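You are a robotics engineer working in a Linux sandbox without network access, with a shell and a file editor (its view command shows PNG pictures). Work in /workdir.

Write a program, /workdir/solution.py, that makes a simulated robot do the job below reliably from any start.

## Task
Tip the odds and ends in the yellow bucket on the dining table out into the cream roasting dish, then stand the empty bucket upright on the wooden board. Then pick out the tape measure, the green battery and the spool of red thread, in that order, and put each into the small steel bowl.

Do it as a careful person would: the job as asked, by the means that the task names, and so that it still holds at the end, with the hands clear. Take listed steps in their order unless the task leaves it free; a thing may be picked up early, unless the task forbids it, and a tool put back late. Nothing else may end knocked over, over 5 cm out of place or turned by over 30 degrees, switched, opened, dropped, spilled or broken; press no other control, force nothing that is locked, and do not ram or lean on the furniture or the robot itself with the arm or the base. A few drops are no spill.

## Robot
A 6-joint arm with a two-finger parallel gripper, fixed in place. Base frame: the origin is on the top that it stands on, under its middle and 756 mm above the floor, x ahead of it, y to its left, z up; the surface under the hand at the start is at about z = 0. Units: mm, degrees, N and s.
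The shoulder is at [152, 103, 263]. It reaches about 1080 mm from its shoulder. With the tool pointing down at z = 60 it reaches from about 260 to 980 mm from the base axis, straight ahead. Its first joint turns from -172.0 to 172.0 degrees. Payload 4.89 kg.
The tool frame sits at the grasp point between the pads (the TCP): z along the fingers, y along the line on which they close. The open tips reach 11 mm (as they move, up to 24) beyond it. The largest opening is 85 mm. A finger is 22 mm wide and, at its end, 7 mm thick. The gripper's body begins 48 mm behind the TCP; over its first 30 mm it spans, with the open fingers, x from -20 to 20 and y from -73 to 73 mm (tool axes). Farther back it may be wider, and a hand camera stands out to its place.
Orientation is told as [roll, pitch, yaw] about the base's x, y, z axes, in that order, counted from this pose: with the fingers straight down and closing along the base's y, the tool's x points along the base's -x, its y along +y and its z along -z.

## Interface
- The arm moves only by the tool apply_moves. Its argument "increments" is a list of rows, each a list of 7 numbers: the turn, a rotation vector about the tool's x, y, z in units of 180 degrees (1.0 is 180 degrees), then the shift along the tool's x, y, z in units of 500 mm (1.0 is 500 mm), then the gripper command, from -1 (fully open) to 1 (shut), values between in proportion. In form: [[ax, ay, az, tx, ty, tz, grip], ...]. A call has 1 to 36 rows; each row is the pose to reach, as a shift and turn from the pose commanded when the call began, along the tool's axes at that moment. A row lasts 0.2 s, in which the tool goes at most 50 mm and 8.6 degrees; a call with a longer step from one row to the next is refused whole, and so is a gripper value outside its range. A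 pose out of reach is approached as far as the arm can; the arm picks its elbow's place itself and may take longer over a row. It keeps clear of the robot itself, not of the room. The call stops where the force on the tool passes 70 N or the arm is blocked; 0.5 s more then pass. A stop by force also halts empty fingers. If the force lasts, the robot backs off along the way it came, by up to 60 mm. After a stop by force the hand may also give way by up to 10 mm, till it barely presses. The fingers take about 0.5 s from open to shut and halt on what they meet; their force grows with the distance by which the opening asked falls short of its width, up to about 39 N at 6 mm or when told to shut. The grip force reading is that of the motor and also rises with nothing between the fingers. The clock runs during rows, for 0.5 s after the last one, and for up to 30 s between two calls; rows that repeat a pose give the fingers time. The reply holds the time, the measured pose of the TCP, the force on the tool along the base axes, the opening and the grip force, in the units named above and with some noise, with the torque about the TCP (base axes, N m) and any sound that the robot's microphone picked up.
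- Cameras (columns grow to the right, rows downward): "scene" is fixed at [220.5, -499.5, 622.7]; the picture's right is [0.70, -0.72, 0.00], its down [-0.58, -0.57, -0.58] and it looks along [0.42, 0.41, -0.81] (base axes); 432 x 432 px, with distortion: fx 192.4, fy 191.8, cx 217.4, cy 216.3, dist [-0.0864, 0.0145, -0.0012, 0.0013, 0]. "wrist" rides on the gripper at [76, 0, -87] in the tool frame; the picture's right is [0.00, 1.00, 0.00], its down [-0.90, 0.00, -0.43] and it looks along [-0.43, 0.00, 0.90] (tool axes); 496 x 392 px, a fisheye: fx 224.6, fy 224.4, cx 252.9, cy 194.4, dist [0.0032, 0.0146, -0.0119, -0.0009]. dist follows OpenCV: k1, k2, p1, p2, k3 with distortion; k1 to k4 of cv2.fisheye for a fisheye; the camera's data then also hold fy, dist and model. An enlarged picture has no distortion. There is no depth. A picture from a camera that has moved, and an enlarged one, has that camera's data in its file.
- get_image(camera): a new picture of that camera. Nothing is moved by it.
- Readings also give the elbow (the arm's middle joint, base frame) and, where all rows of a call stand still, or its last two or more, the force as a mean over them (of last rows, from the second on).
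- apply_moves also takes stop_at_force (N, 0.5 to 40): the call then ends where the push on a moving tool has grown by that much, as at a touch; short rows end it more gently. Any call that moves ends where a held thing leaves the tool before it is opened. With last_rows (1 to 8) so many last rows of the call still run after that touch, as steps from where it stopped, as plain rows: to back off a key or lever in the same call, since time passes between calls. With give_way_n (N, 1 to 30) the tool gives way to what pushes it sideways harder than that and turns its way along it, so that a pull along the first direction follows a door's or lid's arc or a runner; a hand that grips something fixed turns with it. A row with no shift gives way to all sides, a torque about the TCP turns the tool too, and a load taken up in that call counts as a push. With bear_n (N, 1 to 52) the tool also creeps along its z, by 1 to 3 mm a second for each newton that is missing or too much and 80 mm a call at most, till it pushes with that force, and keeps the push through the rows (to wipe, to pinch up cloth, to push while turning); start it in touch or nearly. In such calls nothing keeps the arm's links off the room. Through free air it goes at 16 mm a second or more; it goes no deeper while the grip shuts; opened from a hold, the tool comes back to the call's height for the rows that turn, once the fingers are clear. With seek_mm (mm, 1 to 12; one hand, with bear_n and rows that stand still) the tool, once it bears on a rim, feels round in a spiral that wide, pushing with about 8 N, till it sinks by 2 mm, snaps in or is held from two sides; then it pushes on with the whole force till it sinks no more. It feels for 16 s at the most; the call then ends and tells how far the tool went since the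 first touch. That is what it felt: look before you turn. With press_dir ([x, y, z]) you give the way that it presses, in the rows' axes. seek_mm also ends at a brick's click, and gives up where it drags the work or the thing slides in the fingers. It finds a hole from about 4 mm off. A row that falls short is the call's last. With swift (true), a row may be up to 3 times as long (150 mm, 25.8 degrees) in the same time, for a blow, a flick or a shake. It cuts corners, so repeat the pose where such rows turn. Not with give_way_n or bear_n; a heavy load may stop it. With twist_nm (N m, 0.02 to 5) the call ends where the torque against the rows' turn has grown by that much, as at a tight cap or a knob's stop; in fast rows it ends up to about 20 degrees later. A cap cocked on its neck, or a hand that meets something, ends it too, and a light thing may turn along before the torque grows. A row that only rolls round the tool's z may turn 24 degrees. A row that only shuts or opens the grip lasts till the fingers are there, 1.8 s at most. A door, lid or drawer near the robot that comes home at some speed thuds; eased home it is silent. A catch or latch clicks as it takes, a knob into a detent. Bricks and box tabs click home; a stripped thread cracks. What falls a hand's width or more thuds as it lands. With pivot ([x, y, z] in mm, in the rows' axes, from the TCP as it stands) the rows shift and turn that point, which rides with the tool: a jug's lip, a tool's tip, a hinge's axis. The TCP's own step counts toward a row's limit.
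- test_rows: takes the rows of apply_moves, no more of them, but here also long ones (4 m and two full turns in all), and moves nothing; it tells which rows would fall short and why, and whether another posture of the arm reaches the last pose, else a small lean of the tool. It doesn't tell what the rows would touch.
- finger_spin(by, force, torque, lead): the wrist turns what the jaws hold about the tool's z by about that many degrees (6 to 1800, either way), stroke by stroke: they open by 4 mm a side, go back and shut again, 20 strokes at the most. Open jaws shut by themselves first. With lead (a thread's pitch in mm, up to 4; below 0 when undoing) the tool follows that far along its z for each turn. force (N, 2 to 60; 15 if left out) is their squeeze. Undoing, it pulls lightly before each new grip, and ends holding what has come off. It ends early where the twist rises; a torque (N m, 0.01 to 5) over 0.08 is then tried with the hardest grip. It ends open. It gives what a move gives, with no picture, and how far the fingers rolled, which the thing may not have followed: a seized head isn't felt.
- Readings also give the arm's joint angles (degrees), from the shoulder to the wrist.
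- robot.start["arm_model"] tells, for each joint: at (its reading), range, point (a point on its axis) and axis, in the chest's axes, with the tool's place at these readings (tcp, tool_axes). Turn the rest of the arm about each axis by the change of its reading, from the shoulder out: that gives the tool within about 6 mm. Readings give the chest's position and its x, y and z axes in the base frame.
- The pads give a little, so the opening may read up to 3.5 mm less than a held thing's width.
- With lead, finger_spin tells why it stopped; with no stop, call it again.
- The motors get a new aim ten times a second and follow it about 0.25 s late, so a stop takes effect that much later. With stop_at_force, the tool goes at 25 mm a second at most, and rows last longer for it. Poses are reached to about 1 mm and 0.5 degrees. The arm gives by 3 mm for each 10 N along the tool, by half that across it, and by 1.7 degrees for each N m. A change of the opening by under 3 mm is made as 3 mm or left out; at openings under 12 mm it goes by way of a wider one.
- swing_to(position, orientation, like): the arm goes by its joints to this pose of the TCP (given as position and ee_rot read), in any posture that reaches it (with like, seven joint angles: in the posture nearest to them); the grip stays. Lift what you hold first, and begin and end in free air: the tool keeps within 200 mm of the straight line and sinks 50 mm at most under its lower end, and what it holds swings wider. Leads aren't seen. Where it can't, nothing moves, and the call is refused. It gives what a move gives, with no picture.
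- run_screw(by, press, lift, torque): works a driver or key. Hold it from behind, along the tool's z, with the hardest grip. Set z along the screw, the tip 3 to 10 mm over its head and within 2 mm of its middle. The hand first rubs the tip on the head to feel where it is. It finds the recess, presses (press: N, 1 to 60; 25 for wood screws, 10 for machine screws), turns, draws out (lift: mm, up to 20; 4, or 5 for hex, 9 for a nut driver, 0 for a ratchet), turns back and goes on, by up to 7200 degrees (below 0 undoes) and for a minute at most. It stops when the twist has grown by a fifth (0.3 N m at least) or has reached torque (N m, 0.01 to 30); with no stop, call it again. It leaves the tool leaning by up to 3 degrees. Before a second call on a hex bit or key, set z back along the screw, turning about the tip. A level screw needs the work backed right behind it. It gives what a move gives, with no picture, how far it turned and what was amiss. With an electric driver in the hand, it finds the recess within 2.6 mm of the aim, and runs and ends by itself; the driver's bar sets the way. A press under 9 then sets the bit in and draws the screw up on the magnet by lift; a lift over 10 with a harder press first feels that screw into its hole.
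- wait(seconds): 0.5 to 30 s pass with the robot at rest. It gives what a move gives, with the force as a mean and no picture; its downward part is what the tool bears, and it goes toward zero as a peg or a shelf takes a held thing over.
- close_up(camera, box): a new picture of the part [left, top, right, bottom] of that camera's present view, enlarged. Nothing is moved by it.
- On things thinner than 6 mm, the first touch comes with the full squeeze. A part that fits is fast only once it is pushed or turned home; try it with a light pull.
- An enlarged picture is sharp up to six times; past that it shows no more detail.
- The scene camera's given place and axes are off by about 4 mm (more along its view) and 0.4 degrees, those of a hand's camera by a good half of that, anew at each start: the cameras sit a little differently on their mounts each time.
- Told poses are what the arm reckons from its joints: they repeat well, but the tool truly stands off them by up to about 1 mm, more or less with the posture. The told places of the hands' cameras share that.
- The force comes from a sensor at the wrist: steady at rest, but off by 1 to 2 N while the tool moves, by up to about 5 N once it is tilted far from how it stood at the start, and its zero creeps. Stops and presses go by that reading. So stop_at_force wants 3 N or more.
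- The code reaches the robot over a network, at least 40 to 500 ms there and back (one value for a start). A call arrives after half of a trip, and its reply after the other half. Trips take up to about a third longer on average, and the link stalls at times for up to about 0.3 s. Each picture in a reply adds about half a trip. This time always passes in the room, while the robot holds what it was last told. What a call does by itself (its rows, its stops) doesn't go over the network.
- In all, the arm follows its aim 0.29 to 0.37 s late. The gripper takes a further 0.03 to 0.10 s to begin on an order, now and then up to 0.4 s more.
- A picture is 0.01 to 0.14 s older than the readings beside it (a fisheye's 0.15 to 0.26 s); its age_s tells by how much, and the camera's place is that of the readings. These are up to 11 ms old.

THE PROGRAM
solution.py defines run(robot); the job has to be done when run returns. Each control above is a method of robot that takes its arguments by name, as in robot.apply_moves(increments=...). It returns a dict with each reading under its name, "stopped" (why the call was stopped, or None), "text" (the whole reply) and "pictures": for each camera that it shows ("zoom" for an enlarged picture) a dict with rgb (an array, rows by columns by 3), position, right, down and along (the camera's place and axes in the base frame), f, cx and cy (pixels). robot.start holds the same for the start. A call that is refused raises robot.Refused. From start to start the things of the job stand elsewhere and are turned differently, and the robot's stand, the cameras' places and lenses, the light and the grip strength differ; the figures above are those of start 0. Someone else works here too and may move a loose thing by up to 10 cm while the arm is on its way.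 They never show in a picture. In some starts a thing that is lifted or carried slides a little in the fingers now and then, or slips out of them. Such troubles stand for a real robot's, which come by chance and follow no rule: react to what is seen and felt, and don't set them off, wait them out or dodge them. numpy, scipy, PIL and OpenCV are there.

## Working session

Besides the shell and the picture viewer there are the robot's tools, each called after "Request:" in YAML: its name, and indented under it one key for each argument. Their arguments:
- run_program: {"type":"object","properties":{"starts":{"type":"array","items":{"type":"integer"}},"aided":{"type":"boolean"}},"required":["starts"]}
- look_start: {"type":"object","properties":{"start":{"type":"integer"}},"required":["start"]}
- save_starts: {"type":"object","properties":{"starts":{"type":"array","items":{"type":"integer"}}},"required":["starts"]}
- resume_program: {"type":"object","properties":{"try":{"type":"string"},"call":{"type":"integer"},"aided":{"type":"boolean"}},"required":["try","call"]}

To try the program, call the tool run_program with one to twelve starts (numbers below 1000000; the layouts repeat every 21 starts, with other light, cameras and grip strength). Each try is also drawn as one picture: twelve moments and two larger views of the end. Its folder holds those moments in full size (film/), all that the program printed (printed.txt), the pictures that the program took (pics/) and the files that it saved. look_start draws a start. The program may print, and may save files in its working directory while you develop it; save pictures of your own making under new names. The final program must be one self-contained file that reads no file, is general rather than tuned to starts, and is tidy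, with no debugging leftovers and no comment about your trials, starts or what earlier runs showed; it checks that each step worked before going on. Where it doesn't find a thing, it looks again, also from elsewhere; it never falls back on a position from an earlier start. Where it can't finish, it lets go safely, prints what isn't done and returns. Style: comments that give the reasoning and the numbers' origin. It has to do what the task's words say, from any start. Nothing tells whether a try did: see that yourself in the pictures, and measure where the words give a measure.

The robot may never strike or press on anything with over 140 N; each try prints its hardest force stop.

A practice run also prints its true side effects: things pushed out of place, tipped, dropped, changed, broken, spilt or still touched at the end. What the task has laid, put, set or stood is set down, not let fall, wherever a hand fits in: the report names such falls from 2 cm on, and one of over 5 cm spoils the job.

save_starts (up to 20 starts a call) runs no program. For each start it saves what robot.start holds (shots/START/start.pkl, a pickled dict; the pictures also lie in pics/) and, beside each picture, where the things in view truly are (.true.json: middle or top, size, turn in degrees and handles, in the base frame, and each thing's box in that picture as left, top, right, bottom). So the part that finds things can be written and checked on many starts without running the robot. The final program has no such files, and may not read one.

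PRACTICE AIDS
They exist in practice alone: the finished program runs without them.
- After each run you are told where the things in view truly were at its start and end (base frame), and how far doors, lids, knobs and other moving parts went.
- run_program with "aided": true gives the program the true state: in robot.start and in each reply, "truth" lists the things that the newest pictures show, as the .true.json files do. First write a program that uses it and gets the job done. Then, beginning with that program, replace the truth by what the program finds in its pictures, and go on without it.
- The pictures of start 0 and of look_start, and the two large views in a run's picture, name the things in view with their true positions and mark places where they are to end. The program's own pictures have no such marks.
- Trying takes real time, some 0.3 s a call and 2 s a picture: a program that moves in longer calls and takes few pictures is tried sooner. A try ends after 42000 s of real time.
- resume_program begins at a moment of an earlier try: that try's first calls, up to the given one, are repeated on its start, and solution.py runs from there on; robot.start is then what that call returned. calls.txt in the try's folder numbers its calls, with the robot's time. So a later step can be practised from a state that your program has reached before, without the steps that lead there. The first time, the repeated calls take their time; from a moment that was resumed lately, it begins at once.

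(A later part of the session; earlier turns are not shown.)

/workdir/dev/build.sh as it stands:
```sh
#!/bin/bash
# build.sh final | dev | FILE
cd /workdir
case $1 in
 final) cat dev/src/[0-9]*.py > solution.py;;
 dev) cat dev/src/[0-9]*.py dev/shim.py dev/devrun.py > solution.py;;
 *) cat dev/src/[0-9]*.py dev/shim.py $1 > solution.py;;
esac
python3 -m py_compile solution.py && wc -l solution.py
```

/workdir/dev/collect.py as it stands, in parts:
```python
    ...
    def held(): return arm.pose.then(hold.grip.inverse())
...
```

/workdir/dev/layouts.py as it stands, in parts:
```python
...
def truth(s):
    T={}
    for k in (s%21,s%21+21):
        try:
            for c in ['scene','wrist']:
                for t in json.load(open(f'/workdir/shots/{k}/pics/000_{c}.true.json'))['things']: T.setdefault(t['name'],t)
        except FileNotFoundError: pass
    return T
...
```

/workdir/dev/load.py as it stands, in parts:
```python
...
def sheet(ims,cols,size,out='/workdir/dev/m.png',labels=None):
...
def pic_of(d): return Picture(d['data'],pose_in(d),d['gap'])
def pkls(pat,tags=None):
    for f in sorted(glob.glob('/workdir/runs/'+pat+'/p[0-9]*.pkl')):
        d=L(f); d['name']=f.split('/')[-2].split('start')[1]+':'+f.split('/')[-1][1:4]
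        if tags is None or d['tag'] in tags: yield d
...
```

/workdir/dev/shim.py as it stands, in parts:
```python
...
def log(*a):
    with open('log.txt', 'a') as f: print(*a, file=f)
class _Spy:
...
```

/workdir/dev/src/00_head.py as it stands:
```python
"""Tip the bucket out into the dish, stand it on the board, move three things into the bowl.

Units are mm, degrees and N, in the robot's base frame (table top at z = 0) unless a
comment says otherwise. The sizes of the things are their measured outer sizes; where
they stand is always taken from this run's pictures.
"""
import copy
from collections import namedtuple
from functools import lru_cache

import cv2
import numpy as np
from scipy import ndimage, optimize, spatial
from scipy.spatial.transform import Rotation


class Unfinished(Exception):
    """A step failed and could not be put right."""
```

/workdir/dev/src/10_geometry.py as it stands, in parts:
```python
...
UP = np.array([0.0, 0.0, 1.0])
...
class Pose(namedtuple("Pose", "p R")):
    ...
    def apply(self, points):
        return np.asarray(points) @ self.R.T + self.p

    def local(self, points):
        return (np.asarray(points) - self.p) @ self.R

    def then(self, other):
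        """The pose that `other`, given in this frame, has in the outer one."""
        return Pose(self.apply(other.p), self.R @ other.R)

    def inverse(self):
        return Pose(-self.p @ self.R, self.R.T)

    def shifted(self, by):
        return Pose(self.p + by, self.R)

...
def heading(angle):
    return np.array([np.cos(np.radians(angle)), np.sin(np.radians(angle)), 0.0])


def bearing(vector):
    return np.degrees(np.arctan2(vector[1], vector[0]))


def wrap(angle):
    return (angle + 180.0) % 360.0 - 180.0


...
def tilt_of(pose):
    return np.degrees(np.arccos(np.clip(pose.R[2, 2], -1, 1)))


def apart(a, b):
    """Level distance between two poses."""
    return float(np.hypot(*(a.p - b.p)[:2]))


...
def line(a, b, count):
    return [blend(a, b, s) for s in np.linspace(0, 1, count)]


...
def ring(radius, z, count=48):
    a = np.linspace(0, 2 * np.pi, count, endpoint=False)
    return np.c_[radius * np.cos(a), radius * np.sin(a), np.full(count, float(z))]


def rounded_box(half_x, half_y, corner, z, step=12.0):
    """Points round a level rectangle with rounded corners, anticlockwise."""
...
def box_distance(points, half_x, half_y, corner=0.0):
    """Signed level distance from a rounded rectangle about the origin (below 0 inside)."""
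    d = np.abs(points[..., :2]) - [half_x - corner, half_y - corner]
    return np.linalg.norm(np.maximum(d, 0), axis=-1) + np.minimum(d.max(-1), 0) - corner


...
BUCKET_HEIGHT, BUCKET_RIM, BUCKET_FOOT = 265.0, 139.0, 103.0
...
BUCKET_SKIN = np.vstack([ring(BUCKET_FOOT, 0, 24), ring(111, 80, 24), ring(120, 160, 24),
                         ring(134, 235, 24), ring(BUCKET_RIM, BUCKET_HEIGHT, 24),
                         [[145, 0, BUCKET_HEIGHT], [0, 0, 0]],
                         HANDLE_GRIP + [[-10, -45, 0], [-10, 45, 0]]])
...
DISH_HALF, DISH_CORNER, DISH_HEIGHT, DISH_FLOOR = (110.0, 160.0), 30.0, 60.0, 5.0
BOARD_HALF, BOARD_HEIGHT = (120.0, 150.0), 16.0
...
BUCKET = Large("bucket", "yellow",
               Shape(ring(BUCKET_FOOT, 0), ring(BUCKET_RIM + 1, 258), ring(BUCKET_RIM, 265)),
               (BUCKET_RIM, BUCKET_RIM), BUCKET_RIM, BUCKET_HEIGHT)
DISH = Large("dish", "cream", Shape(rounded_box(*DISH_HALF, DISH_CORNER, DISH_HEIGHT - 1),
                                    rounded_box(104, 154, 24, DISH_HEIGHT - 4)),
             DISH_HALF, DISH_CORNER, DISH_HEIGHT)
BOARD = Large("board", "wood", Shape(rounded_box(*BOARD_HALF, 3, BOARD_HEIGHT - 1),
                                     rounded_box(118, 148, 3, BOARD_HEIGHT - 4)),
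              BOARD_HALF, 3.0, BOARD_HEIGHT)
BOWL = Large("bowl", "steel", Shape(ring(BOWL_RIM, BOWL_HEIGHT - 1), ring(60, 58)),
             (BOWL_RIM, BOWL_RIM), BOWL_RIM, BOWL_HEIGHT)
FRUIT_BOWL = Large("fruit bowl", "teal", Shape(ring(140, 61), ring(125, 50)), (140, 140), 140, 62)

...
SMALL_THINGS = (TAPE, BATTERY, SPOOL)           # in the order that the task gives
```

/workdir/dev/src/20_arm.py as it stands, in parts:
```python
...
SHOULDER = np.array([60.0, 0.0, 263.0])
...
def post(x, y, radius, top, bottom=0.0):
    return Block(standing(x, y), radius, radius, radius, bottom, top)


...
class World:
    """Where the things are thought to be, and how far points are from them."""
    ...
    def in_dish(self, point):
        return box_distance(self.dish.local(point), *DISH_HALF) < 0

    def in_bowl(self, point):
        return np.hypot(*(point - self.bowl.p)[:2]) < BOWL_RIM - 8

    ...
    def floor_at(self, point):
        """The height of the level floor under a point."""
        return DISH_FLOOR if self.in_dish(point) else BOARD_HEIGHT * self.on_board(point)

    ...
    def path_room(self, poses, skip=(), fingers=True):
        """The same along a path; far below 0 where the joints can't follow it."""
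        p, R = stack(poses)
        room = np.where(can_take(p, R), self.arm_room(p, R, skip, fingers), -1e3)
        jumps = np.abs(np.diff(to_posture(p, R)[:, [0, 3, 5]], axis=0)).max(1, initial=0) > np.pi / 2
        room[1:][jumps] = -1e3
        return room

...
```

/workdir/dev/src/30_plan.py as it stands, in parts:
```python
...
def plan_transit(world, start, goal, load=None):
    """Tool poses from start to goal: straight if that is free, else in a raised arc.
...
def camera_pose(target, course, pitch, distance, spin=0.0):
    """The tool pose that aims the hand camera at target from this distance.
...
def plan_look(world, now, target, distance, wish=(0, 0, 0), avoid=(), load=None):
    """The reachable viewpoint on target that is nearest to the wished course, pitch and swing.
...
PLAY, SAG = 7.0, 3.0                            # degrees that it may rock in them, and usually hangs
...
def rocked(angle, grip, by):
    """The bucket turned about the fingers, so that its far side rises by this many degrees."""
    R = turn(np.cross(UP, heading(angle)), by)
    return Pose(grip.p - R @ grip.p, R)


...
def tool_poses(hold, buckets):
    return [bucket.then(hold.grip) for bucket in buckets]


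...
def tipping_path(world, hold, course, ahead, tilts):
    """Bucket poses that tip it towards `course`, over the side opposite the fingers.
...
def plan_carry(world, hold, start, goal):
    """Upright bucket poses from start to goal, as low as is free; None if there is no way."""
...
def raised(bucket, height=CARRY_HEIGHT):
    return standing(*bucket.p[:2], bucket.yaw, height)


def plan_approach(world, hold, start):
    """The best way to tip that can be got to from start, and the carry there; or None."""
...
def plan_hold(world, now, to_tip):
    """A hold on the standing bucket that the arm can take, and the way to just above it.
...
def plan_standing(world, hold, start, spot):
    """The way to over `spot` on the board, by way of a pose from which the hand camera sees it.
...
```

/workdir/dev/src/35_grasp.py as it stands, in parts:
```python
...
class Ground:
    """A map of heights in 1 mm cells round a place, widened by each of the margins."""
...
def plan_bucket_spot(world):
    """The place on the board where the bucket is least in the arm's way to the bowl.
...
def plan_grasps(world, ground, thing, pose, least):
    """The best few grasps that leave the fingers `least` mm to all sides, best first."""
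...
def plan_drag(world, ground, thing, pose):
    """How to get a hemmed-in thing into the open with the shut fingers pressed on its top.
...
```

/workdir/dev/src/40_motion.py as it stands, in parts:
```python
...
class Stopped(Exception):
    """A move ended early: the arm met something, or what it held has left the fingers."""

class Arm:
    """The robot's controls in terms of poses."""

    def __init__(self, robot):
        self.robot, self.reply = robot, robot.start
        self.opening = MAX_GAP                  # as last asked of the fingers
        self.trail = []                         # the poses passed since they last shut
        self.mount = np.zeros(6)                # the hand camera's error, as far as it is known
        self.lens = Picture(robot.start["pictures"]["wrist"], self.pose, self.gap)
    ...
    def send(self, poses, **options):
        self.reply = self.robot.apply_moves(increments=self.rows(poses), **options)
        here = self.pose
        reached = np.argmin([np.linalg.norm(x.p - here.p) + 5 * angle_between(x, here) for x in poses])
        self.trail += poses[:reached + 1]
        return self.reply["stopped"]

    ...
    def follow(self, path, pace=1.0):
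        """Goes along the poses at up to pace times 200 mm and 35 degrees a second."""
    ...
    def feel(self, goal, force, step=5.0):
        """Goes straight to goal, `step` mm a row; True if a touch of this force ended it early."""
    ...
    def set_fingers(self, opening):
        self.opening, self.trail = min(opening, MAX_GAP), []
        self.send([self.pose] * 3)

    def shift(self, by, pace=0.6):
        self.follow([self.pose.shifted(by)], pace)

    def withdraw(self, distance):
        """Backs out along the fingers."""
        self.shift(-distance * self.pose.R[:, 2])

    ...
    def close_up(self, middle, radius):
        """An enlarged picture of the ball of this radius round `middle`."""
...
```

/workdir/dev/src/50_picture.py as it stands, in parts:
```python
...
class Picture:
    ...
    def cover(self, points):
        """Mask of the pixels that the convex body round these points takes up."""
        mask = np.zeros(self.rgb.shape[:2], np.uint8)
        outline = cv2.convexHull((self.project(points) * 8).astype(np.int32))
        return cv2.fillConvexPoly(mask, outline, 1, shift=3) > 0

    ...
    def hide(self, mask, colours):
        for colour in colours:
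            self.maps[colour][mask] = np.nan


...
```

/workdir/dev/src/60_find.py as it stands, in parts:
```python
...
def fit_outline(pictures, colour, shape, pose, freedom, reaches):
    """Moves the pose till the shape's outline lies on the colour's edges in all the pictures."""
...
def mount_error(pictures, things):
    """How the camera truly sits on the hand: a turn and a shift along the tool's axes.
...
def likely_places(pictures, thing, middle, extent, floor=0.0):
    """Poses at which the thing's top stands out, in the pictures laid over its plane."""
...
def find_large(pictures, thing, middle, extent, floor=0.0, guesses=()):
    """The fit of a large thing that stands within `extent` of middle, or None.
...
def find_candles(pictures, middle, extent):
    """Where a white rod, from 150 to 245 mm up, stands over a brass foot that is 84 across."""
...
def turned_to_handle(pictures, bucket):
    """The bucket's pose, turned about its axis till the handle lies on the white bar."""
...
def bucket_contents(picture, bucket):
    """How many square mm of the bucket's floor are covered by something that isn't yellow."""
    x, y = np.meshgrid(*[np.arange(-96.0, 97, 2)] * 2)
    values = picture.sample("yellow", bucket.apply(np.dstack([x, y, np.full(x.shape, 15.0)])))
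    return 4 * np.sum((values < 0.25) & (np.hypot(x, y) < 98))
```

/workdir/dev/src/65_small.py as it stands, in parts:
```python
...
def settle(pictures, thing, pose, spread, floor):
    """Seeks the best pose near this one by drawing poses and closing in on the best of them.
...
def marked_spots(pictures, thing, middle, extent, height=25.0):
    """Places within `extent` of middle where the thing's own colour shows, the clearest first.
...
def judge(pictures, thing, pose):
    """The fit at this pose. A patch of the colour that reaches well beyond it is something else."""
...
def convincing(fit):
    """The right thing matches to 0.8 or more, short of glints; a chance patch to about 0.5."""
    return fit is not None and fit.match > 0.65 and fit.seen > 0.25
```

```bash
cd /workdir; cat > dev/src/80_job.py <<'E'
# ---------------------------------------------------------------- looking about

# Views of the table from 630 mm, as bearing from the first joint's axis, distance and pitch.
# The first group covers most of the arm's reach; the others are for what that leaves unfound.
SURVEY = ([(a, 500, 0) for a in (-70, -40, -10, 20)],
          [(a, 850, 26) for a in (10, -15, -40, -65)],
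          [(a, 480, 0) for a in (-100, -55, 5, 50, 80)])
TABLE_MIDDLE, TABLE_EXTENT = np.array([500.0, -100.0, 0.0]), 800


class Scout:
    """Keeps the world's picture of the table up to date, by moving the hand camera about."""

    def __init__(self, arm, world):
        self.arm, self.world = arm, world
        self.load = None                        # points of the small thing in hand, tool frame

    def go(self, goal):
        path = plan_transit(self.world, self.arm.pose, goal, self.load)
        if path is None:
            raise Stopped("there is no free way")
        self.arm.follow(path, 1.0 if self.load is None else 0.7)

    def aim(self, target, distance, wish=(0, 0, 0), earlier=()):
        """Takes the camera to a view of target; it stays where it is if there is none."""
        path = plan_look(self.world, self.arm.pose, np.array(target, float), distance, wish,
                         [picture.place for picture in earlier], self.load)
        if path:
            self.arm.follow(path, 1.0 if self.load is None else 0.7)

    def picture(self):
        picture = self.arm.picture()
        if self.load is not None:
            picture.hide(picture.cover(picture.tool.apply(self.load)), picture.maps)
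        return picture

    def sweep(self, views):
        """Pictures from these survey views, beginning at the nearer end."""
        poses = [camera_pose(SHOULDER * [1, 1, 0] + distance * heading(course), course, pitch, 630)
                 for course, distance, pitch in views]
        if apart(poses[-1], self.arm.pose) < apart(poses[0], self.arm.pose):
            poses.reverse()
        for pose in poses:
            self.go(pose)
            yield self.picture()

    def blank_out(self, pictures, sought):
        """Hides the things that could be taken for the sought one, or stand in front of it."""
        world = self.world
        for picture in pictures:
            if world.bucket is not None and sought is not BUCKET:
                picture.hide(picture.cover(world.bucket.apply(BUCKET_SKIN)), [sought.colour])
            for other in (DISH, BOARD) if sought is BOWL else ():
                pose = getattr(world, other.name)
                if pose is not None:
                    picture.hide(picture.cover(pose.apply(other.shape.corners)), [sought.colour])

    def survey(self):
        """Finds the four large things and what else stands about, and trues the camera."""
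        world, pictures = self.world, []
        self.arm.shift(UP * max(450 - self.arm.pose.p[2], 0), 1.0)
        for views in SURVEY:
            pictures += self.sweep(views)
            for thing in LARGE_THINGS:
                self.blank_out(pictures, thing)
                fit = find_large(pictures, thing, TABLE_MIDDLE, TABLE_EXTENT)
                setattr(world, thing.name, fit and fit.pose)
            missing = [thing.name for thing in LARGE_THINGS if getattr(world, thing.name) is None]
            if not missing:
                break
        else:
            raise Unfinished("can't find the " + " or the ".join(missing))
        # Candles are 260 high on a foot 84 across; the fruit stands up to 100 high in its bowl.
        for x, y in find_candles(pictures, TABLE_MIDDLE, TABLE_EXTENT):
            if min(np.hypot(x - p.p[0], y - p.p[1]) for p in (world.bucket, world.board)) > 160:
                world.others += [post(x, y, 24, 265), post(x, y, 48, 60)]
        fruit = find_large(pictures, FRUIT_BOWL, TABLE_MIDDLE, TABLE_EXTENT)
        if fruit:
            world.others.append(post(*fruit.pose.p[:2], 145, 100))
        for swing in (-90, 90):
            self.aim(world.dish.p, 330, (0, 0, swing))
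            pictures.append(self.picture())
        self.blank_out(pictures[-2:], DISH)
        self.arm.mount = mount_error(pictures, [(t, getattr(world, t.name)) for t in LARGE_THINGS])

    def sight(self, thing, picture):
        """Takes the thing's place from this picture. Gives how far it has moved, or None."""
        old = getattr(self.world, thing.name)
        self.blank_out([picture], thing)
        fit = find_large([picture], thing, old.p, 160, old.p[2], [old])
        if fit is None:
            return None
        setattr(self.world, thing.name, fit.pose)
        turned = abs(wrap(2 * (fit.pose.yaw - old.yaw))) / 2 if thing.half[0] != thing.half[1] else 0
        return apart(fit.pose, old) + np.radians(turned) * thing.half[1]

    def look_at(self, thing, distance):
        """A picture from over the thing, whose place is taken from it; farther off if need be."""
        failed = []
        for _ in range(5):
            target = getattr(self.world, thing.name).p + UP * thing.top / 2
            self.aim(target, distance * (1 + 0.4 * len(failed)), earlier=failed)
            picture = self.picture()
            moved = self.sight(thing, picture)
            if moved is None:
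                failed.append(picture)
            elif moved < 40:
                return picture
        raise Unfinished(f"can't find the {thing.name} again")

    def look_at_bucket(self):
        """Takes the bucket's pose, leaning or not, from two or three sides; gives the top view."""
        world, pictures = self.world, []
        outward = bearing(world.bucket.p - SHOULDER)
        for distance, wish in ((330, (0, 0, 0)), (400, (outward + 60, 36, 0)),
                               (400, (outward - 60, 36, 0)), (520, (outward, 24, 0))):
            self.aim(world.bucket.p + BUCKET_HEIGHT * UP, distance, wish, pictures)
            pictures.append(self.picture())
            fits = [find_large(pictures, BUCKET, world.bucket.p, 400, z) for z in (0, BOARD_HEIGHT)]
            level = [f for f in fits if f and f.match > 0.8
                     and world.floor_at(f.pose.p) == f.pose.p[2]
                     and world.distance(f.pose.apply(ring(BUCKET_FOOT - 5, 2)), ("bucket",)).min() > 0]
            if not level and len(pictures) > 2:
                # It may have come down on the edge of the board or the dish.
                seeds = likely_places(pictures, BUCKET, world.bucket.p, 600, 20.0)
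                level = [f for f in (fit_outline(pictures, BUCKET.colour, BUCKET.shape, seed, LEANING,
                                                 (60, 40, 25, 15, 8, 5)) for seed in seeds)
                         if f.match > 0.6 and tilt_of(f.pose) < 35]
            if level:
                world.bucket = turned_to_handle(pictures, max(level, key=lambda f: f.match).pose)
                return pictures[0]
        raise Unfinished("the bucket isn't to be found standing")

    def likely_spots(self, thing, near):
        """Where the small thing seems to be: in dish or bowl, near that place, then anywhere."""
        world = self.world
        for vessel in sorted((DISH, BOWL), key=lambda v: np.linalg.norm(getattr(world, v.name).p - near)):
            picture = self.look_at(vessel, 300 if vessel is DISH else 230)
            inside = world.in_dish if vessel is DISH else world.in_bowl
            yield from [s for s in marked_spots([picture], thing, getattr(world, vessel.name).p, 200)
                        if inside(s)][:2]
        # Off the table there are red rugs and blue glints; two views must agree on the height.
        pictures = []
        for course in (0, 120, 240):
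            self.aim(near * [1, 1, 0], 420, (course, 24, 0), pictures)
            pictures.append(self.picture())
        for views in ((),) + SURVEY:
            pictures = list(self.sweep(views)) if views else pictures
            fit = find_small(pictures, thing, world, TABLE_MIDDLE, TABLE_EXTENT)
            if fit and fit.match > 0.5:
                yield fit.pose.p

    def locate(self, thing, near):
        """The small thing's pose, and those of the others next to it, from two enlarged views."""
        world = self.world
        for spot in self.likely_spots(thing, near):
            # The camera stays on the side of the vessel's middle, where no wall is in its way.
            middle = world.dish.p if world.in_dish(spot) else world.bowl.p if world.in_bowl(spot) else SHOULDER
            pictures = []
            for side in (-60, 60):
                self.aim(spot, 240, (bearing(spot - middle) + side, 24, 0), pictures)
                pictures.append(self.arm.close_up(spot, 95))
            fit = find_small(pictures, thing, world, spot, 70)
            if convincing(fit):
                others = [(t, find_small(pictures, t, world, fit.pose.p, 110))
                          for t in SMALL_THINGS if t is not thing]
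                return fit.pose, [(t, f.pose) for t, f in others if f and f.match > 0.5]
        raise Unfinished(f"can't find the {thing.name}")

    def lies_there(self, thing, pose):
        """Whether a picture from here agrees that the small thing, and its dish, haven't moved."""
        picture = self.picture()
        if self.world.in_dish(pose.p):
            if (self.sight(DISH, picture) or 0) > 8:
                return False
            mouth = self.world.dish.apply(rounded_box(105, 155, 25, DISH_HEIGHT))
            picture.hide(~picture.cover(mouth), picture.maps)
        if judge([picture], thing, pose).seen < 0.4:
            return True
        fit = judge([picture], thing, settle([picture], thing, pose, (0, 0, 6, 4, 4, 0), -100))
        return convincing(fit) and apart(fit.pose, pose) < 6


# ---------------------------------------------------------------- the job

RIM_OPENING = 55.0                              # leaves 20 mm to each side of the bucket's lip


class Job:
    def __init__(self, robot):
        self.arm, self.world = Arm(robot), World()
        self.scout = Scout(self.arm, self.world)
        self.hold = None                        # on the bucket, while the hand has it
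        self.tipped = False
        self.in_bowl = []                       # the things in it, with their poses in its frame

    def let_go(self):
        """Frees the hand: what it holds goes back the way it came and is set down first."""
        arm = self.arm
        if arm.holds_something and arm.trail:
            first, way = arm.trail[0], arm.trail[::-1]
            try:
                arm.follow([x for x in way if np.linalg.norm(x.p - first.p) > 30], 0.6)
                arm.feel(first, 8)
            except Stopped:
                if arm.holds_something:
                    arm.feel(arm.pose.shifted(-UP * (arm.pose.p[2] - 25)), 8)
        if self.hold:
            self.world.bucket = raised(arm.pose.then(self.hold.grip.inverse()), 0)
        if arm.opening == 0:
            arm.set_fingers(RIM_OPENING if self.hold else arm.gap + 8)
        self.hold = self.scout.load = None
        for way_out in (-100 * arm.pose.R[:, 2], 100 * UP):
            if self.world.path_room(line(arm.pose, arm.pose.shifted(way_out), 4))[-1] > 0:
                return arm.shift(way_out)

    # -- the bucket

    def bucket_is_full(self, picture):
        """The smallest thing covers 680 square mm; a glint may do so too, so the dish decides."""
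        if not self.tipped:
            return True
        if bucket_contents(picture, self.world.bucket) < 150:
            return False
        views = [self.scout.look_at(DISH, 300)]
        self.scout.aim(self.world.dish.p, 300, (0, 24, 0), views)
        views.append(self.scout.picture())
        return not all(any(map(self.world.in_dish, marked_spots(views, t, self.world.dish.p, 200)))
                       for t in SMALL_THINGS)

    def bucket_is_on_board(self):
        """Level, and with its foot over the board's edge by a finger's breadth at most."""
        foot = self.world.board.local(self.world.bucket.apply(ring(BUCKET_FOOT, 0)))
        return tilt_of(self.world.bucket) < 4 and box_distance(foot, *BOARD_HALF).max() < 8

    def held_bucket(self):
        return raised(self.arm.pose.then(self.hold.grip.inverse()))

    def carry(self, buckets, pace):
        self.arm.follow(tool_poses(self.hold, buckets), pace)
        if not self.arm.holds_something:
            raise Stopped("the bucket has slipped out")

    def sight_past_bucket(self, thing):
        """How far the thing has moved, by a picture taken with the bucket in hand; or None."""
        picture = self.arm.picture()
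        self.world.bucket = self.held_bucket()
        picture.hide(picture.cover(self.world.bucket.apply(self.hold.skin)), picture.maps)
        return self.scout.sight(thing, picture)

    def take_bucket(self, to_tip):
        arm, world = self.arm, self.world
        hold, path = plan_hold(world, arm.pose, to_tip)
        arm.opening = RIM_OPENING
        arm.follow(path)
        again = fit_outline([arm.picture()], BUCKET.colour, BUCKET.shape, world.bucket,
                            ROUND_ON_TABLE, (15, 8, 5))
        if again.match < 0.5 or apart(again.pose, world.bucket) > 10:
            raise Stopped("the bucket has been moved")
        goal = world.bucket.then(hold.grip)
        # The rim ends 6 mm from the palm, so a touch in the last 15 mm is only that.
        if arm.feel(goal, 8) and np.linalg.norm(arm.pose.p - goal.p) > 15:
            raise Stopped("a finger has met the rim")
        arm.set_fingers(0)
        self.hold = hold
        self.carry(line(world.bucket, raised(world.bucket), 4), 0.5)

    def tip_bucket(self):
        world, hold = self.world, self.hold
        for _ in range(4):
            approach = plan_approach(world, hold, self.held_bucket())
            if approach is None:
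                break
            way, path = approach
            self.carry(path, 0.7)
            moved = self.sight_past_bucket(DISH)
            if moved is None:
                break
            if moved < 15:
                # Slowly from 70 degrees on, so that the things slide out and aren't thrown.
                for tilts, pace in ((np.linspace(0, 70, 8), 0.7), (np.linspace(70, way.limit, 12), 0.25),
                                    (np.linspace(way.limit, 0, 20), 0.7)):
                    self.carry(tipping_path(world, hold, way.course, way.ahead, tilts), pace)
                    if tilts[-1] == way.limit:
                        self.tipped = True
                        self.arm.send([self.arm.pose] * 5)
                return
        raise Stopped("the bucket can't be got over the dish")

    def stand_bucket(self):
        arm, world, hold = self.arm, self.world, self.hold
        for _ in range(4):
            spot = world.board.apply(plan_bucket_spot(world))
            plan = plan_standing(world, hold, self.held_bucket(), spot)
            if plan is None:
                break
            self.carry(plan[0], 0.7)
            moved = self.sight_past_bucket(BOARD)
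            if moved is None:
                break
            over = raised(plan[1].shifted(0))
            path = plan_carry(world, hold, plan[0][-1], over)
            if moved < 6 and path:
                # The hand leans back by the sag. Beyond the bucket's weight of 4.5 N, it presses.
                level = rocked(hold.angle, hold.grip, SAG)
                self.carry(path + [raised(over, BOARD_HEIGHT + 45).then(level)], 0.6)
                arm.feel(raised(over, BOARD_HEIGHT - 6).then(level).then(hold.grip), 7, 2.5)
                arm.set_fingers(RIM_OPENING)
                self.hold, world.bucket = None, raised(over, BOARD_HEIGHT)
                return arm.withdraw(100)
        raise Stopped("the bucket can't be got over the board")

    def see_to_bucket(self):
        """Tips it out and stands it on the board, as far as the pictures show that it needs to be."""
        for _ in range(7):
            try:
                full = self.bucket_is_full(self.scout.look_at_bucket())
                if not full and self.bucket_is_on_board():
                    return
                self.take_bucket(full)
                if full:
                    self.tip_bucket()
                self.stand_bucket()
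            except Stopped as trouble:
                print("Trying again:", trouble)
                self.let_go()
                self.scout.look_at(DISH, 300)
                self.scout.look_at(BOARD, 330)
        raise Unfinished("the bucket won't be handled")

    # -- the small things

    def bowl_ground(self):
        bowl = self.world.bowl
        return Ground(self.world, bowl.p, [(t, bowl.then(pose)) for t, pose in self.in_bowl])

    def choose_grasp(self, thing, pose, ground, least):
        """The grasp that is best for both taking the thing and setting it down, or None."""
        bowl, options = self.bowl_ground(), []
        for grasp in plan_grasps(self.world, ground, thing, pose, least):
            release = plan_release(self.world, bowl, thing, grasp)
            if release:
                options.append((grasp.cost + 0.6 * release[0], grasp))
        return min(options, key=lambda o: o[0])[1] if options else None

    def drag(self, thing, pose, ground):
        arm, plan = self.arm, plan_drag(self.world, ground, thing, pose)
        if plan is None:
            raise Stopped(f"the {thing.name} can't be got at")
        tool, stroke = plan
        arm.opening = 0
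        self.scout.go(tool.shifted(UP * 70))
        if arm.feel(tool.shifted(-5 * UP), 4, 3.0):
            rows = line(arm.pose, arm.pose.shifted(stroke), 14)
            arm.send(rows + rows[-1:], bear_n=6, press_dir=(-UP @ arm.pose.R).tolist())
        arm.shift(UP * 70)

    def pick(self, thing, pose, grasp):
        arm = self.arm
        arm.opening = grasp.opening
        self.scout.go(grasp.tool.shifted(-HOVER * grasp.tool.R[:, 2]))
        if not self.scout.lies_there(thing, pose):
            raise Stopped(f"the {thing.name} has moved")
        # The tips end a mm or two over the floor, so a touch in the last 3 mm is only that.
        if arm.feel(grasp.tool, 5, 4.0) and np.linalg.norm(arm.pose.p - grasp.tool.p) > 3:
            raise Blocked("a finger has met something")
        arm.set_fingers(0)
        # The pads give by 3.5 mm, and the spool's thread is 4.5 thinner than its flanges.
        if not grasp.width - 9 < arm.gap < grasp.width + 5:
            raise Blocked(f"the fingers haven't closed on the {thing.name}")
        self.scout.load = grasp.held.apply(thing.shape.corners * 1.15)
        arm.shift(UP * (HOVER + 15), 0.5)

    def place(self, thing, grasp):
        arm, world = self.arm, self.world
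        for _ in range(5):
            release = plan_release(world, self.bowl_ground(), thing, grasp)
            if release is None:
                break
            tool = release[1]
            self.scout.go(tool.shifted(UP * 80))
            if not arm.holds_something:
                raise Stopped(f"the {thing.name} has slipped out")
            planned = world.bowl
            moved = self.scout.sight(BOWL, self.scout.picture())
            if moved is None or moved > 8:
                self.scout.look_at(BOWL, 230)
                continue
            tool = tool.shifted(world.bowl.p - planned.p)
            arm.follow([tool.shifted(UP * 45)], 0.5)
            # It goes 3 mm past the plan at most: more would tip the light bowl.
            if arm.feel(tool.shifted(-3 * UP), 4, 2.0) and arm.pose.p[2] > tool.p[2] + 20:
                arm.shift(UP * 50)
                self.scout.look_at(BOWL, 230)
                continue
            arm.set_fingers(max(arm.gap + 3, grasp.width) + 7)
            self.scout.load = None
            return arm.withdraw(HOVER)
        raise Stopped(f"the {thing.name} can't be got into the bowl")

    def transfer(self, thing):
        """Brings a small thing into the bowl, and returns once it has been seen there."""
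        world, near, least = self.world, self.world.dish.p, 2
        for _ in range(10):
            try:
                pose, others = self.scout.locate(thing, near)
                if world.in_bowl(pose.p):
                    self.in_bowl = [(t, world.bowl.inverse().then(x)) for t, x in others + [(thing, pose)]]
                    return
                ground = Ground(world, pose.p, others)
                grasp = self.choose_grasp(thing, pose, ground, least)
                if grasp is None:
                    self.drag(thing, pose, ground)
                    least = 2
                else:
                    self.pick(thing, pose, grasp)
                    self.place(thing, grasp)
                near = self.arm.pose.p
            except Stopped as trouble:
                print("Trying again:", trouble)
                least += 2 * isinstance(trouble, Blocked)
                self.let_go()
                near = self.arm.pose.p
        raise Unfinished(f"the {thing.name} won't go into the bowl")


def run(robot):
    job = Job(robot)
    steps = [("finding the things", job.scout.survey),
             ("tipping the bucket out and standing it on the board", job.see_to_bucket)]
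    steps += [(f"putting the {thing.name} into the bowl", partial(job.transfer, thing))
              for thing in SMALL_THINGS]
    steps.append(("checking that the bucket still stands on the board", job.see_to_bucket))
    for k, (_, step) in enumerate(steps):
        try:
            step()
        except (Unfinished, Stopped, robot.Refused) as trouble:
            print(f"Stopped, as {trouble}. Not done:", "; ".join(name for name, _ in steps[k:]))
            with contextlib.suppress(Stopped, robot.Refused):
                job.let_go()
            return
    print("Done.")
E
python3 - <<'E'
f='dev/src/00_head.py'; s=open(f).read()
s=s.replace("import copy\n","import contextlib\nimport copy\n").replace("import lru_cache","import lru_cache, partial"); open(f,'w').write(s)
f='dev/src/10_geometry.py'; s=open(f).read()
s=s.replace('FRUIT_BOWL = Large','LARGE_THINGS = (BUCKET, DISH, BOARD, BOWL)\nFRUIT_BOWL = Large'); open(f,'w').write(s)
f='dev/src/40_motion.py'; s=open(f).read()
s=s.replace('''class Arm:''','''class Blocked(Stopped):
    """The fingers didn't get round the thing."""


class Arm:'''); open(f,'w').write(s)
f='dev/src/80_job.py'; s=open(f).read()
s=s.replace("            over = raised(plan[1].shifted(0))\n","            over = plan[1]\n"); open(f,'w').write(s)
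E
cat > dev/devrun.py <<'E'

_run = run
def _wrap(cls, name, fmt):
    f = getattr(cls, name)
    def g(self, *a, **k):
        t = _time.process_time()
        try: r = f(self, *a, **k)
        except Exception as e:
            log('  !!', name, repr(e)[:150]); raise
        try: log('  >>', name, fmt(self, a, r), 'cpu %.1f' % (_time.process_time() - t))
        except Exception as e: log('  >>', name, 'fmt', repr(e))
        return r
    setattr(cls, name, g)
_NM = {'bucket':'bucket','dish':'roasting dish','board':'bread board','bowl':'prep bowl','tape measure':'tape measure','battery':'battery','spool':'spool of thread'}
def _err(s, name, pose):
    t = s.arm.robot.truth.get(_NM[name])
    if pose is None: return name + ' None'
    o = '%s %s yaw %.0f tilt %.0f' % (name, pose.p.round().astype(int).tolist(), pose.yaw, tilt_of(pose))
    return o + (' err %s' % (pose.p - t['centre']).round()[:3 if name in ('tape measure','battery','spool') else 2].astype(int).tolist() if t else '')
_wrap(Scout, 'survey', lambda s, a, r: ([_err(s, t.name, getattr(s.world, t.name)) for t in LARGE_THINGS], [o.pose.p[:2].round().tolist() for o in s.world.others[::2]], (s.arm.mount * np.repeat([57.3, 1], 3)).round(1).tolist()))
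_wrap(Scout, 'sight', lambda s, a, r: (r if r is None else round(r, 1), _err(s, a[0].name, getattr(s.world, a[0].name))))
_wrap(Scout, 'look_at_bucket', lambda s, a, r: (_err(s, 'bucket', s.world.bucket), int(bucket_contents(r, s.world.bucket))))
_wrap(Scout, 'locate', lambda s, a, r: [_err(s, a[0].name, r[0])] + [_err(s, t.name, p) for t, p in r[1]])
_wrap(Scout, 'lies_there', lambda s, a, r: r)
_wrap(Job, 'choose_grasp', lambda s, a, r: r and ('cost %.0f open %d width %d lean %.0f z %.1f' % (r.cost, r.opening, r.width, 180 - tilt_of(r.tool), r.tool.p[2]), r.held.p.round().tolist()))
for _n in ('take_bucket', 'tip_bucket', 'stand_bucket', 'drag', 'pick', 'place', 'let_go'): _wrap(Job, _n, lambda s, a, r: '')
_fs = find_small
def find_small(*a):
    f = _fs(*a); log('  find_small', a[1].name, f and (f.pose.p.round().tolist(), round(f.match, 2), round(f.seen, 2))); return f
_pr = plan_release
def plan_release(*a):
    r = _pr(*a)
    if _sys._getframe(1).f_code.co_name == 'place' and r:
        P = r[1].then(a[3].held); log('  release cost %.0f tcp z %.1f lean %.0f thing r %.0f z %.0f tilt %.0f room %.0f' % (r[0], r[1].p[2], 180 - tilt_of(r[1]), apart(P, a[0].bowl), P.p[2], tilt_of(P), a[0].path_room([r[1]], ('bowl',), False)[0]))
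    return r
def run(robot):
    try: _run(_Spy(robot))
    except Exception:
        log(_tb.format_exc()); print(_tb.format_exc()[-700:])
E
dev/build.sh dev
```

```text
1920 solution.py
```

Request:
run_program:
  starts: [26]
  aided: true

```text
start 26: the program ran to its end; ended at 1732 s after 878 calls; force stops 0; side effects: none; picture: runs/013_start26/film.png
truly, at the start (base frame, mm): bucket middle [304.0, -332.0, 133.0], turned -45.0 degrees; roasting dish middle [587.0, -587.0, 30.0], turned -45.0 degrees; bread board middle [523.0, -71.0, 8.0], turned 45.0 degrees; tape measure middle [332.0, -304.0, 37.0], turned -45.0 degrees; prep bowl middle [839.0, -304.0, 30.0], turned 54.0 degrees; battery middle [255.0, -325.0, 11.0], turned -45.0 degrees; spool of thread middle [304.0, -389.0, 24.0], turned -45.0 degrees; bucket handle middle [210.0, -426.0, 238.0], turned to 93.0 degrees (shut 93.0, open -93.0)
truly, at the end (base frame, mm): bucket middle [526.0, -70.0, 149.0], turned 73.0 degrees; roasting dish middle [587.0, -587.0, 30.0], turned -45.0 degrees; bread board middle [523.0, -71.0, 8.0], turned 45.0 degrees; tape measure middle [838.0, -306.0, 26.0], turned -17.0 degrees; prep bowl middle [840.0, -302.0, 30.0], turned 53.0 degrees; battery middle [514.0, -610.0, 12.0], turned -173.0 degrees; spool of thread middle [697.0, -576.0, 20.0], turned 135.0 degrees
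truly, parts that move: bucket handle turns from 93 (shut) to -93 (open) degrees: 93 at the start, 65.6 to 93 on the way, 93 at the end
Trying again: the battery can't be got into the bowl
Trying again: the battery can't be got into the bowl
Trying again: the battery can't be got into the bowl
Trying again: the battery can't be got into the bowl
Trying again: the battery can't be got into the bowl
Trying again: the battery can't be got into the bowl
Trying again: the battery can't be got into the bowl
Trying again: the battery has moved
Trying again: the battery has moved
Trying again: the battery has moved
Stopped, as the battery won't go into the bowl. Not done: putting the battery into the bowl; putting the spool into the bowl; checking that the bucket still stands on the board
```

```bash
cd /workdir; grep -n -v -E "^[0-9]+ (t|get_image|close_up) " runs/013_start26/log.txt | cut -c1-230 | head -60; tail -1 runs/013_start26/log.txt | cut -c1-100
```

```text
16:  >> survey (['bucket [301, -333, 0] yaw 0 tilt 0 err [-3, -1]', 'dish [585, -587, 0] yaw 135 tilt 0 err [-2, 0]', 'board [521, -71, 0] yaw 45 tilt 0 err [-2, 0]', 'bowl [837, -305, 0] yaw 0 tilt 0 err [-2, -1]'], [[295.0, 129.
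19:  >> look_at_bucket ('bucket [303, -332, 0] yaw 42 tilt 0 err [-1, 0]', 1264) cpu 0.2
25:  >> take_bucket  cpu 4.2
29:  >> sight (np.float64(1.2), 'dish [585, -588, 0] yaw 135 tilt 0 err [-2, -1]') cpu 0.1
36:  >> tip_bucket  cpu 1.3
41:  >> sight (np.float64(2.9), 'board [523, -72, 0] yaw 45 tilt 0 err [0, -1]') cpu 0.1
46:  >> stand_bucket  cpu 1.9
49:  >> look_at_bucket ('bucket [524, -69, 16] yaw 165 tilt 0 err [-2, 1]', 0) cpu 0.2
52:  >> sight (np.float64(1.2), 'dish [586, -587, 0] yaw 135 tilt 0 err [-1, 0]') cpu 0.1
57:  find_small tape measure ([575.0, -526.0, 21.0], np.float64(0.94), np.float64(1.0))
58:  find_small battery ([520.0, -608.0, 12.0], np.float64(0.99), np.float64(0.91))
59:  find_small spool None
60:  >> locate ['tape measure [575, -526, 21] yaw 152 tilt 0 err [-2, 0, 0]', 'battery [520, -608, 12] yaw -166 tilt 90 err [-1, 0, 0]'] cpu 2.3
61:  >> choose_grasp ('cost 6 open 83 width 66 lean 0 z 29.5', [0.0, 0.0, 8.0]) cpu 2.2
64:  >> sight (np.float64(0.6), 'dish [585, -587, 0] yaw 135 tilt 0 err [-2, 0]') cpu 0.1
65:  >> lies_there True cpu 0.2
69:  >> pick  cpu 0.2
70:  release cost 30 tcp z 38.7 lean 0 thing r 0 z 30 tilt 0 room 38
73:  >> sight (np.float64(0.9), 'bowl [838, -304, 0] yaw 0 tilt 0 err [-1, 0]') cpu 0.0
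78:  >> place  cpu 0.5
81:  >> sight (np.float64(2.0), 'bowl [839, -303, 0] yaw 0 tilt 0 err [-1, -1]') cpu 0.0
87:  find_small tape measure ([865.0, -309.0, 44.0], np.float64(0.91), np.float64(1.0))
88:  find_small battery None
89:  find_small spool None
90:  >> locate ['tape measure [865, -309, 44] yaw -92 tilt 89 err [27, -4, 17]'] cpu 2.7
93:  >> sight (np.float64(0.3), 'dish [586, -587, 0] yaw 135 tilt 0 err [-1, 0]') cpu 0.1
98:  find_small battery ([519.0, -609.0, 12.0], np.float64(0.99), np.float64(0.97))
99:  find_small tape measure None
100:  find_small spool None
101:  >> locate ['battery [519, -609, 12] yaw -168 tilt 90 err [-2, -1, 0]'] cpu 0.9
102:  >> choose_grasp ('cost 7 open 30 width 14 lean 0 z 31.0', [-0.0, 0.0, 19.0]) cpu 3.8
105:  >> sight (np.float64(2.6), 'dish [587, -586, 0] yaw 135 tilt 0 err [0, 1]') cpu 0.1
106:  >> lies_there True cpu 0.1
110:  >> pick  cpu 0.2
111:  release cost 20 tcp z 39.0 lean 0 thing r 18 z 20 tilt 90 room 41
114:  >> sight (np.float64(0.4), 'bowl [839, -302, 0] yaw 0 tilt 0 err [-1, 0]') cpu 0.0
120:  >> sight (np.float64(0.3), 'bowl [839, -302, 0] yaw 0 tilt 0 err [-1, 0]') cpu 0.0
121:  release cost 20 tcp z 39.0 lean 0 thing r 18 z 20 tilt 90 room 41
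124:  >> sight (np.float64(0.4), 'bowl [839, -302, 0] yaw 0 tilt 0 err [-1, 0]') cpu 0.0
130:  >> sight (np.float64(0.4), 'bowl [839, -302, 0] yaw 0 tilt 0 err [-1, 0]') cpu 0.0
131:  release cost 20 tcp z 39.0 lean 0 thing r 18 z 20 tilt 90 room 41
134:  >> sight (np.float64(0.5), 'bowl [839, -302, 0] yaw 0 tilt 0 err [-1, 0]') cpu 0.0
140:  >> sight (np.float64(0.7), 'bowl [839, -302, 0] yaw 0 tilt 0 err [-1, 0]') cpu 0.0
141:  release cost 20 tcp z 39.0 lean 0 thing r 18 z 20 tilt 90 room 41
144:  >> sight (np.float64(0.7), 'bowl [839, -302, 0] yaw 0 tilt 0 err [-1, 0]') cpu 0.0
150:  >> sight (np.float64(0.6), 'bowl [839, -303, 0] yaw 0 tilt 0 err [-1, -1]') cpu 0.0
151:  release cost 20 tcp z 39.0 lean 0 thing r 18 z 20 tilt 90 room 41
154:  >> sight (np.float64(0.6), 'bowl [839, -302, 0] yaw 0 tilt 0 err [-1, 0]') cpu 0.0
160:  >> sight (np.float64(0.8), 'bowl [838, -302, 0] yaw 0 tilt 0 err [-2, 0]') cpu 0.0
161:  !! place Stopped("the battery can't be got into the bowl")
176:  >> let_go  cpu 0.3
179:  >> sight (np.float64(2.7), 'dish [586, -587, 0] yaw 135 tilt 0 err [-1, 0]') cpu 0.1
184:  find_small battery ([519.0, -609.0, 12.0], np.float64(0.98), np.float64(0.97))
185:  find_small tape measure None
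186:  find_small spool None
187:  >> locate ['battery [519, -609, 12] yaw -169 tilt 90 err [-1, -1, 0]'] cpu 0.9
188:  >> choose_grasp ('cost 7 open 30 width 14 lean 0 z 31.0', [-0.0, 0.0, 19.0]) cpu 3.9
191:  >> sight (np.float64(2.2), 'dish [587, -587, 0] yaw 135 tilt 0 err [0, 0]') cpu 0.1
192:  >> lies_there True cpu 0.1
196:  >> pick  cpu 0.2
  >> let_go  cpu 0.0
```

```bash
cd /workdir; grep -E "get_image|close_up" runs/013_start26/log.txt | sed -n 14,26p | cut -c1-80; grep -n " t " runs/013_start26/log.txt | sed -n 28,50p | cut -c1-190; cat > dev/t2.py <<'E'
exec(open('/workdir/dev/load.py').read())
D=list(pkls('013_start26'))[15:23]
ims=[d['data']['rgb'] for d in D]
for d in D[2:4]:
    p=pic_of(d); ims+=[p.maps['case'],p.maps['blue']]
sheet(ims,4,400,labels=[d['name']+d['who'][:30] for d in D]+['']*4)
E
python3 dev/t2.py
```

```text
77 close_up  close_up<locate<g<transfer
80 get_image  lies_there<g<pick<g<transfer
88 get_image  place<g<transfer
98 get_image  look_at<likely_spots<locate<g<transfer
103 close_up  close_up<locate<g<transfer
106 close_up  close_up<locate<g<transfer
109 get_image  look_at<likely_spots<locate<g<transfer
112 close_up  close_up<locate<g<transfer
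115 close_up  close_up<locate<g<transfer
118 get_image  lies_there<g<pick<g<transfer
126 get_image  place<g<transfer
135 get_image  look_at<place<g<transfer
138 get_image  place<g<transfer
44:63 t 128.6 set_fingers<stand_bucket<g<see_to_bucket rows 3 p [445.3, 37.4, 237.2] F [0.3, -0.5, -0.7] gap 55.2 0.0
45:65 t 131.5 follow<shift<withdraw<stand_bucket<g<see_to_bucket rows 10 p [435.4, 50.5, 335.7] F [-0.1, -0.2, -0.2] gap 55.2 0.1
47:67 t 135.1 follow<aim<look_at_bucket<g<see_to_bucket rows 13 p [566.5, -78.2, 504.9] F [0.8, -0.5, -0.2] gap 55.2 0.1
50:70 t 140.6 follow<aim<look_at<likely_spots<locate<g<transfer rows 21 p [584.8, -634.1, 225.0] F [1.0, -0.7, 0.1] gap 55.2 0.1
53:73 t 144.4 follow<aim<locate<g<transfer rows 13 p [560.8, -607.2, 157.5] F [1.4, -0.3, 0.6] gap 55.2 0.0
55:76 t 148.5 follow<aim<locate<g<transfer rows 14 p [610.5, -601.1, 158.4] F [1.3, -0.4, 0.2] gap 55.2 0.0
62:79 t 156.9 follow<go<pick<g<transfer rows 15 p [575.8, -527.6, 114.2] F [0.6, -0.6, 0.6] gap 83.2 0.1
66:82 t 162.7 feel<pick<g<transfer rows 23 p [575.6, -526.5, 29.1] F [0.2, -0.9, -0.6] gap 83.2 0.0
67:83 t 164.2 set_fingers<pick<g<transfer rows 3 p [575.6, -526.6, 29.3] F [-0.4, -0.3, 0.4] gap 67.2 35.1
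68:85 t 167.4 follow<shift<pick<g<transfer rows 11 p [575.4, -526.1, 129.7] F [-0.2, 0.5, -3.2] gap 67.2 34.4
71:87 t 172.3 follow<go<place<g<transfer rows 18 p [837.4, -306.2, 119.8] F [0.2, -0.5, -3.2] gap 67.2 34.1
74:90 t 174.8 follow<place<g<transfer rows 7 p [838.3, -304.5, 83.7] F [0.2, 0.2, -2.0] gap 67.2 34.4
75:92 t 180.5 feel<place<g<transfer rows 25 p [838.0, -304.5, 41.2] F [0.3, -0.2, -2.5] gap 67.2 34.6 STOP stopped in row 24: the force on the tool changed by as much as was asked; the comma
76:93 t 182.0 set_fingers<place<g<transfer rows 3 p [838.0, -304.5, 41.4] F [0.1, -0.2, 0.5] gap 77.5 0.0
77:95 t 184.9 follow<shift<withdraw<place<g<transfer rows 9 p [837.6, -304.2, 126.4] F [0.2, -1.1, 0.2] gap 77.5 0.1
79:97 t 189.7 follow<aim<look_at<likely_spots<locate<g<transfer rows 19 p [854.2, -261.4, 154.3] F [-0.3, -0.3, -0.5] gap 77.5 0.0
82:100 t 194.7 follow<aim<locate<g<transfer rows 19 p [859.0, -300.6, 159.1] F [0.3, 0.1, -0.2] gap 77.5 0.0
83:102 t 199.4 follow<aim<locate<g<transfer rows 19 p [861.7, -343.8, 166.5] F [-0.4, 0.1, -0.4] gap 77.5 0.1
85:105 t 204.2 follow<aim<locate<g<transfer rows 18 p [845.4, -349.3, 166.2] F [-0.3, -0.2, -1.0] gap 77.5 0.1
91:108 t 210.8 follow<aim<look_at<likely_spots<locate<g<transfer rows 16 p [582.7, -633.3, 223.3] F [0.6, -0.1, -0.6] gap 77.5 0.0
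94:111 t 214.7 follow<aim<locate<g<transfer rows 13 p [502.2, -657.5, 156.9] F [1.1, -0.2, -0.3] gap 77.5 0.1
96:114 t 219.7 follow<aim<locate<g<transfer rows 19 p [571.4, -591.9, 156.9] F [0.0, -0.3, -0.7] gap 77.5 0.1
103:117 t 227.1 follow<go<pick<g<transfer rows 10 p [519.9, -608.6, 115.7] F [0.1, -0.8, -1.1] gap 29.5 0.0
```

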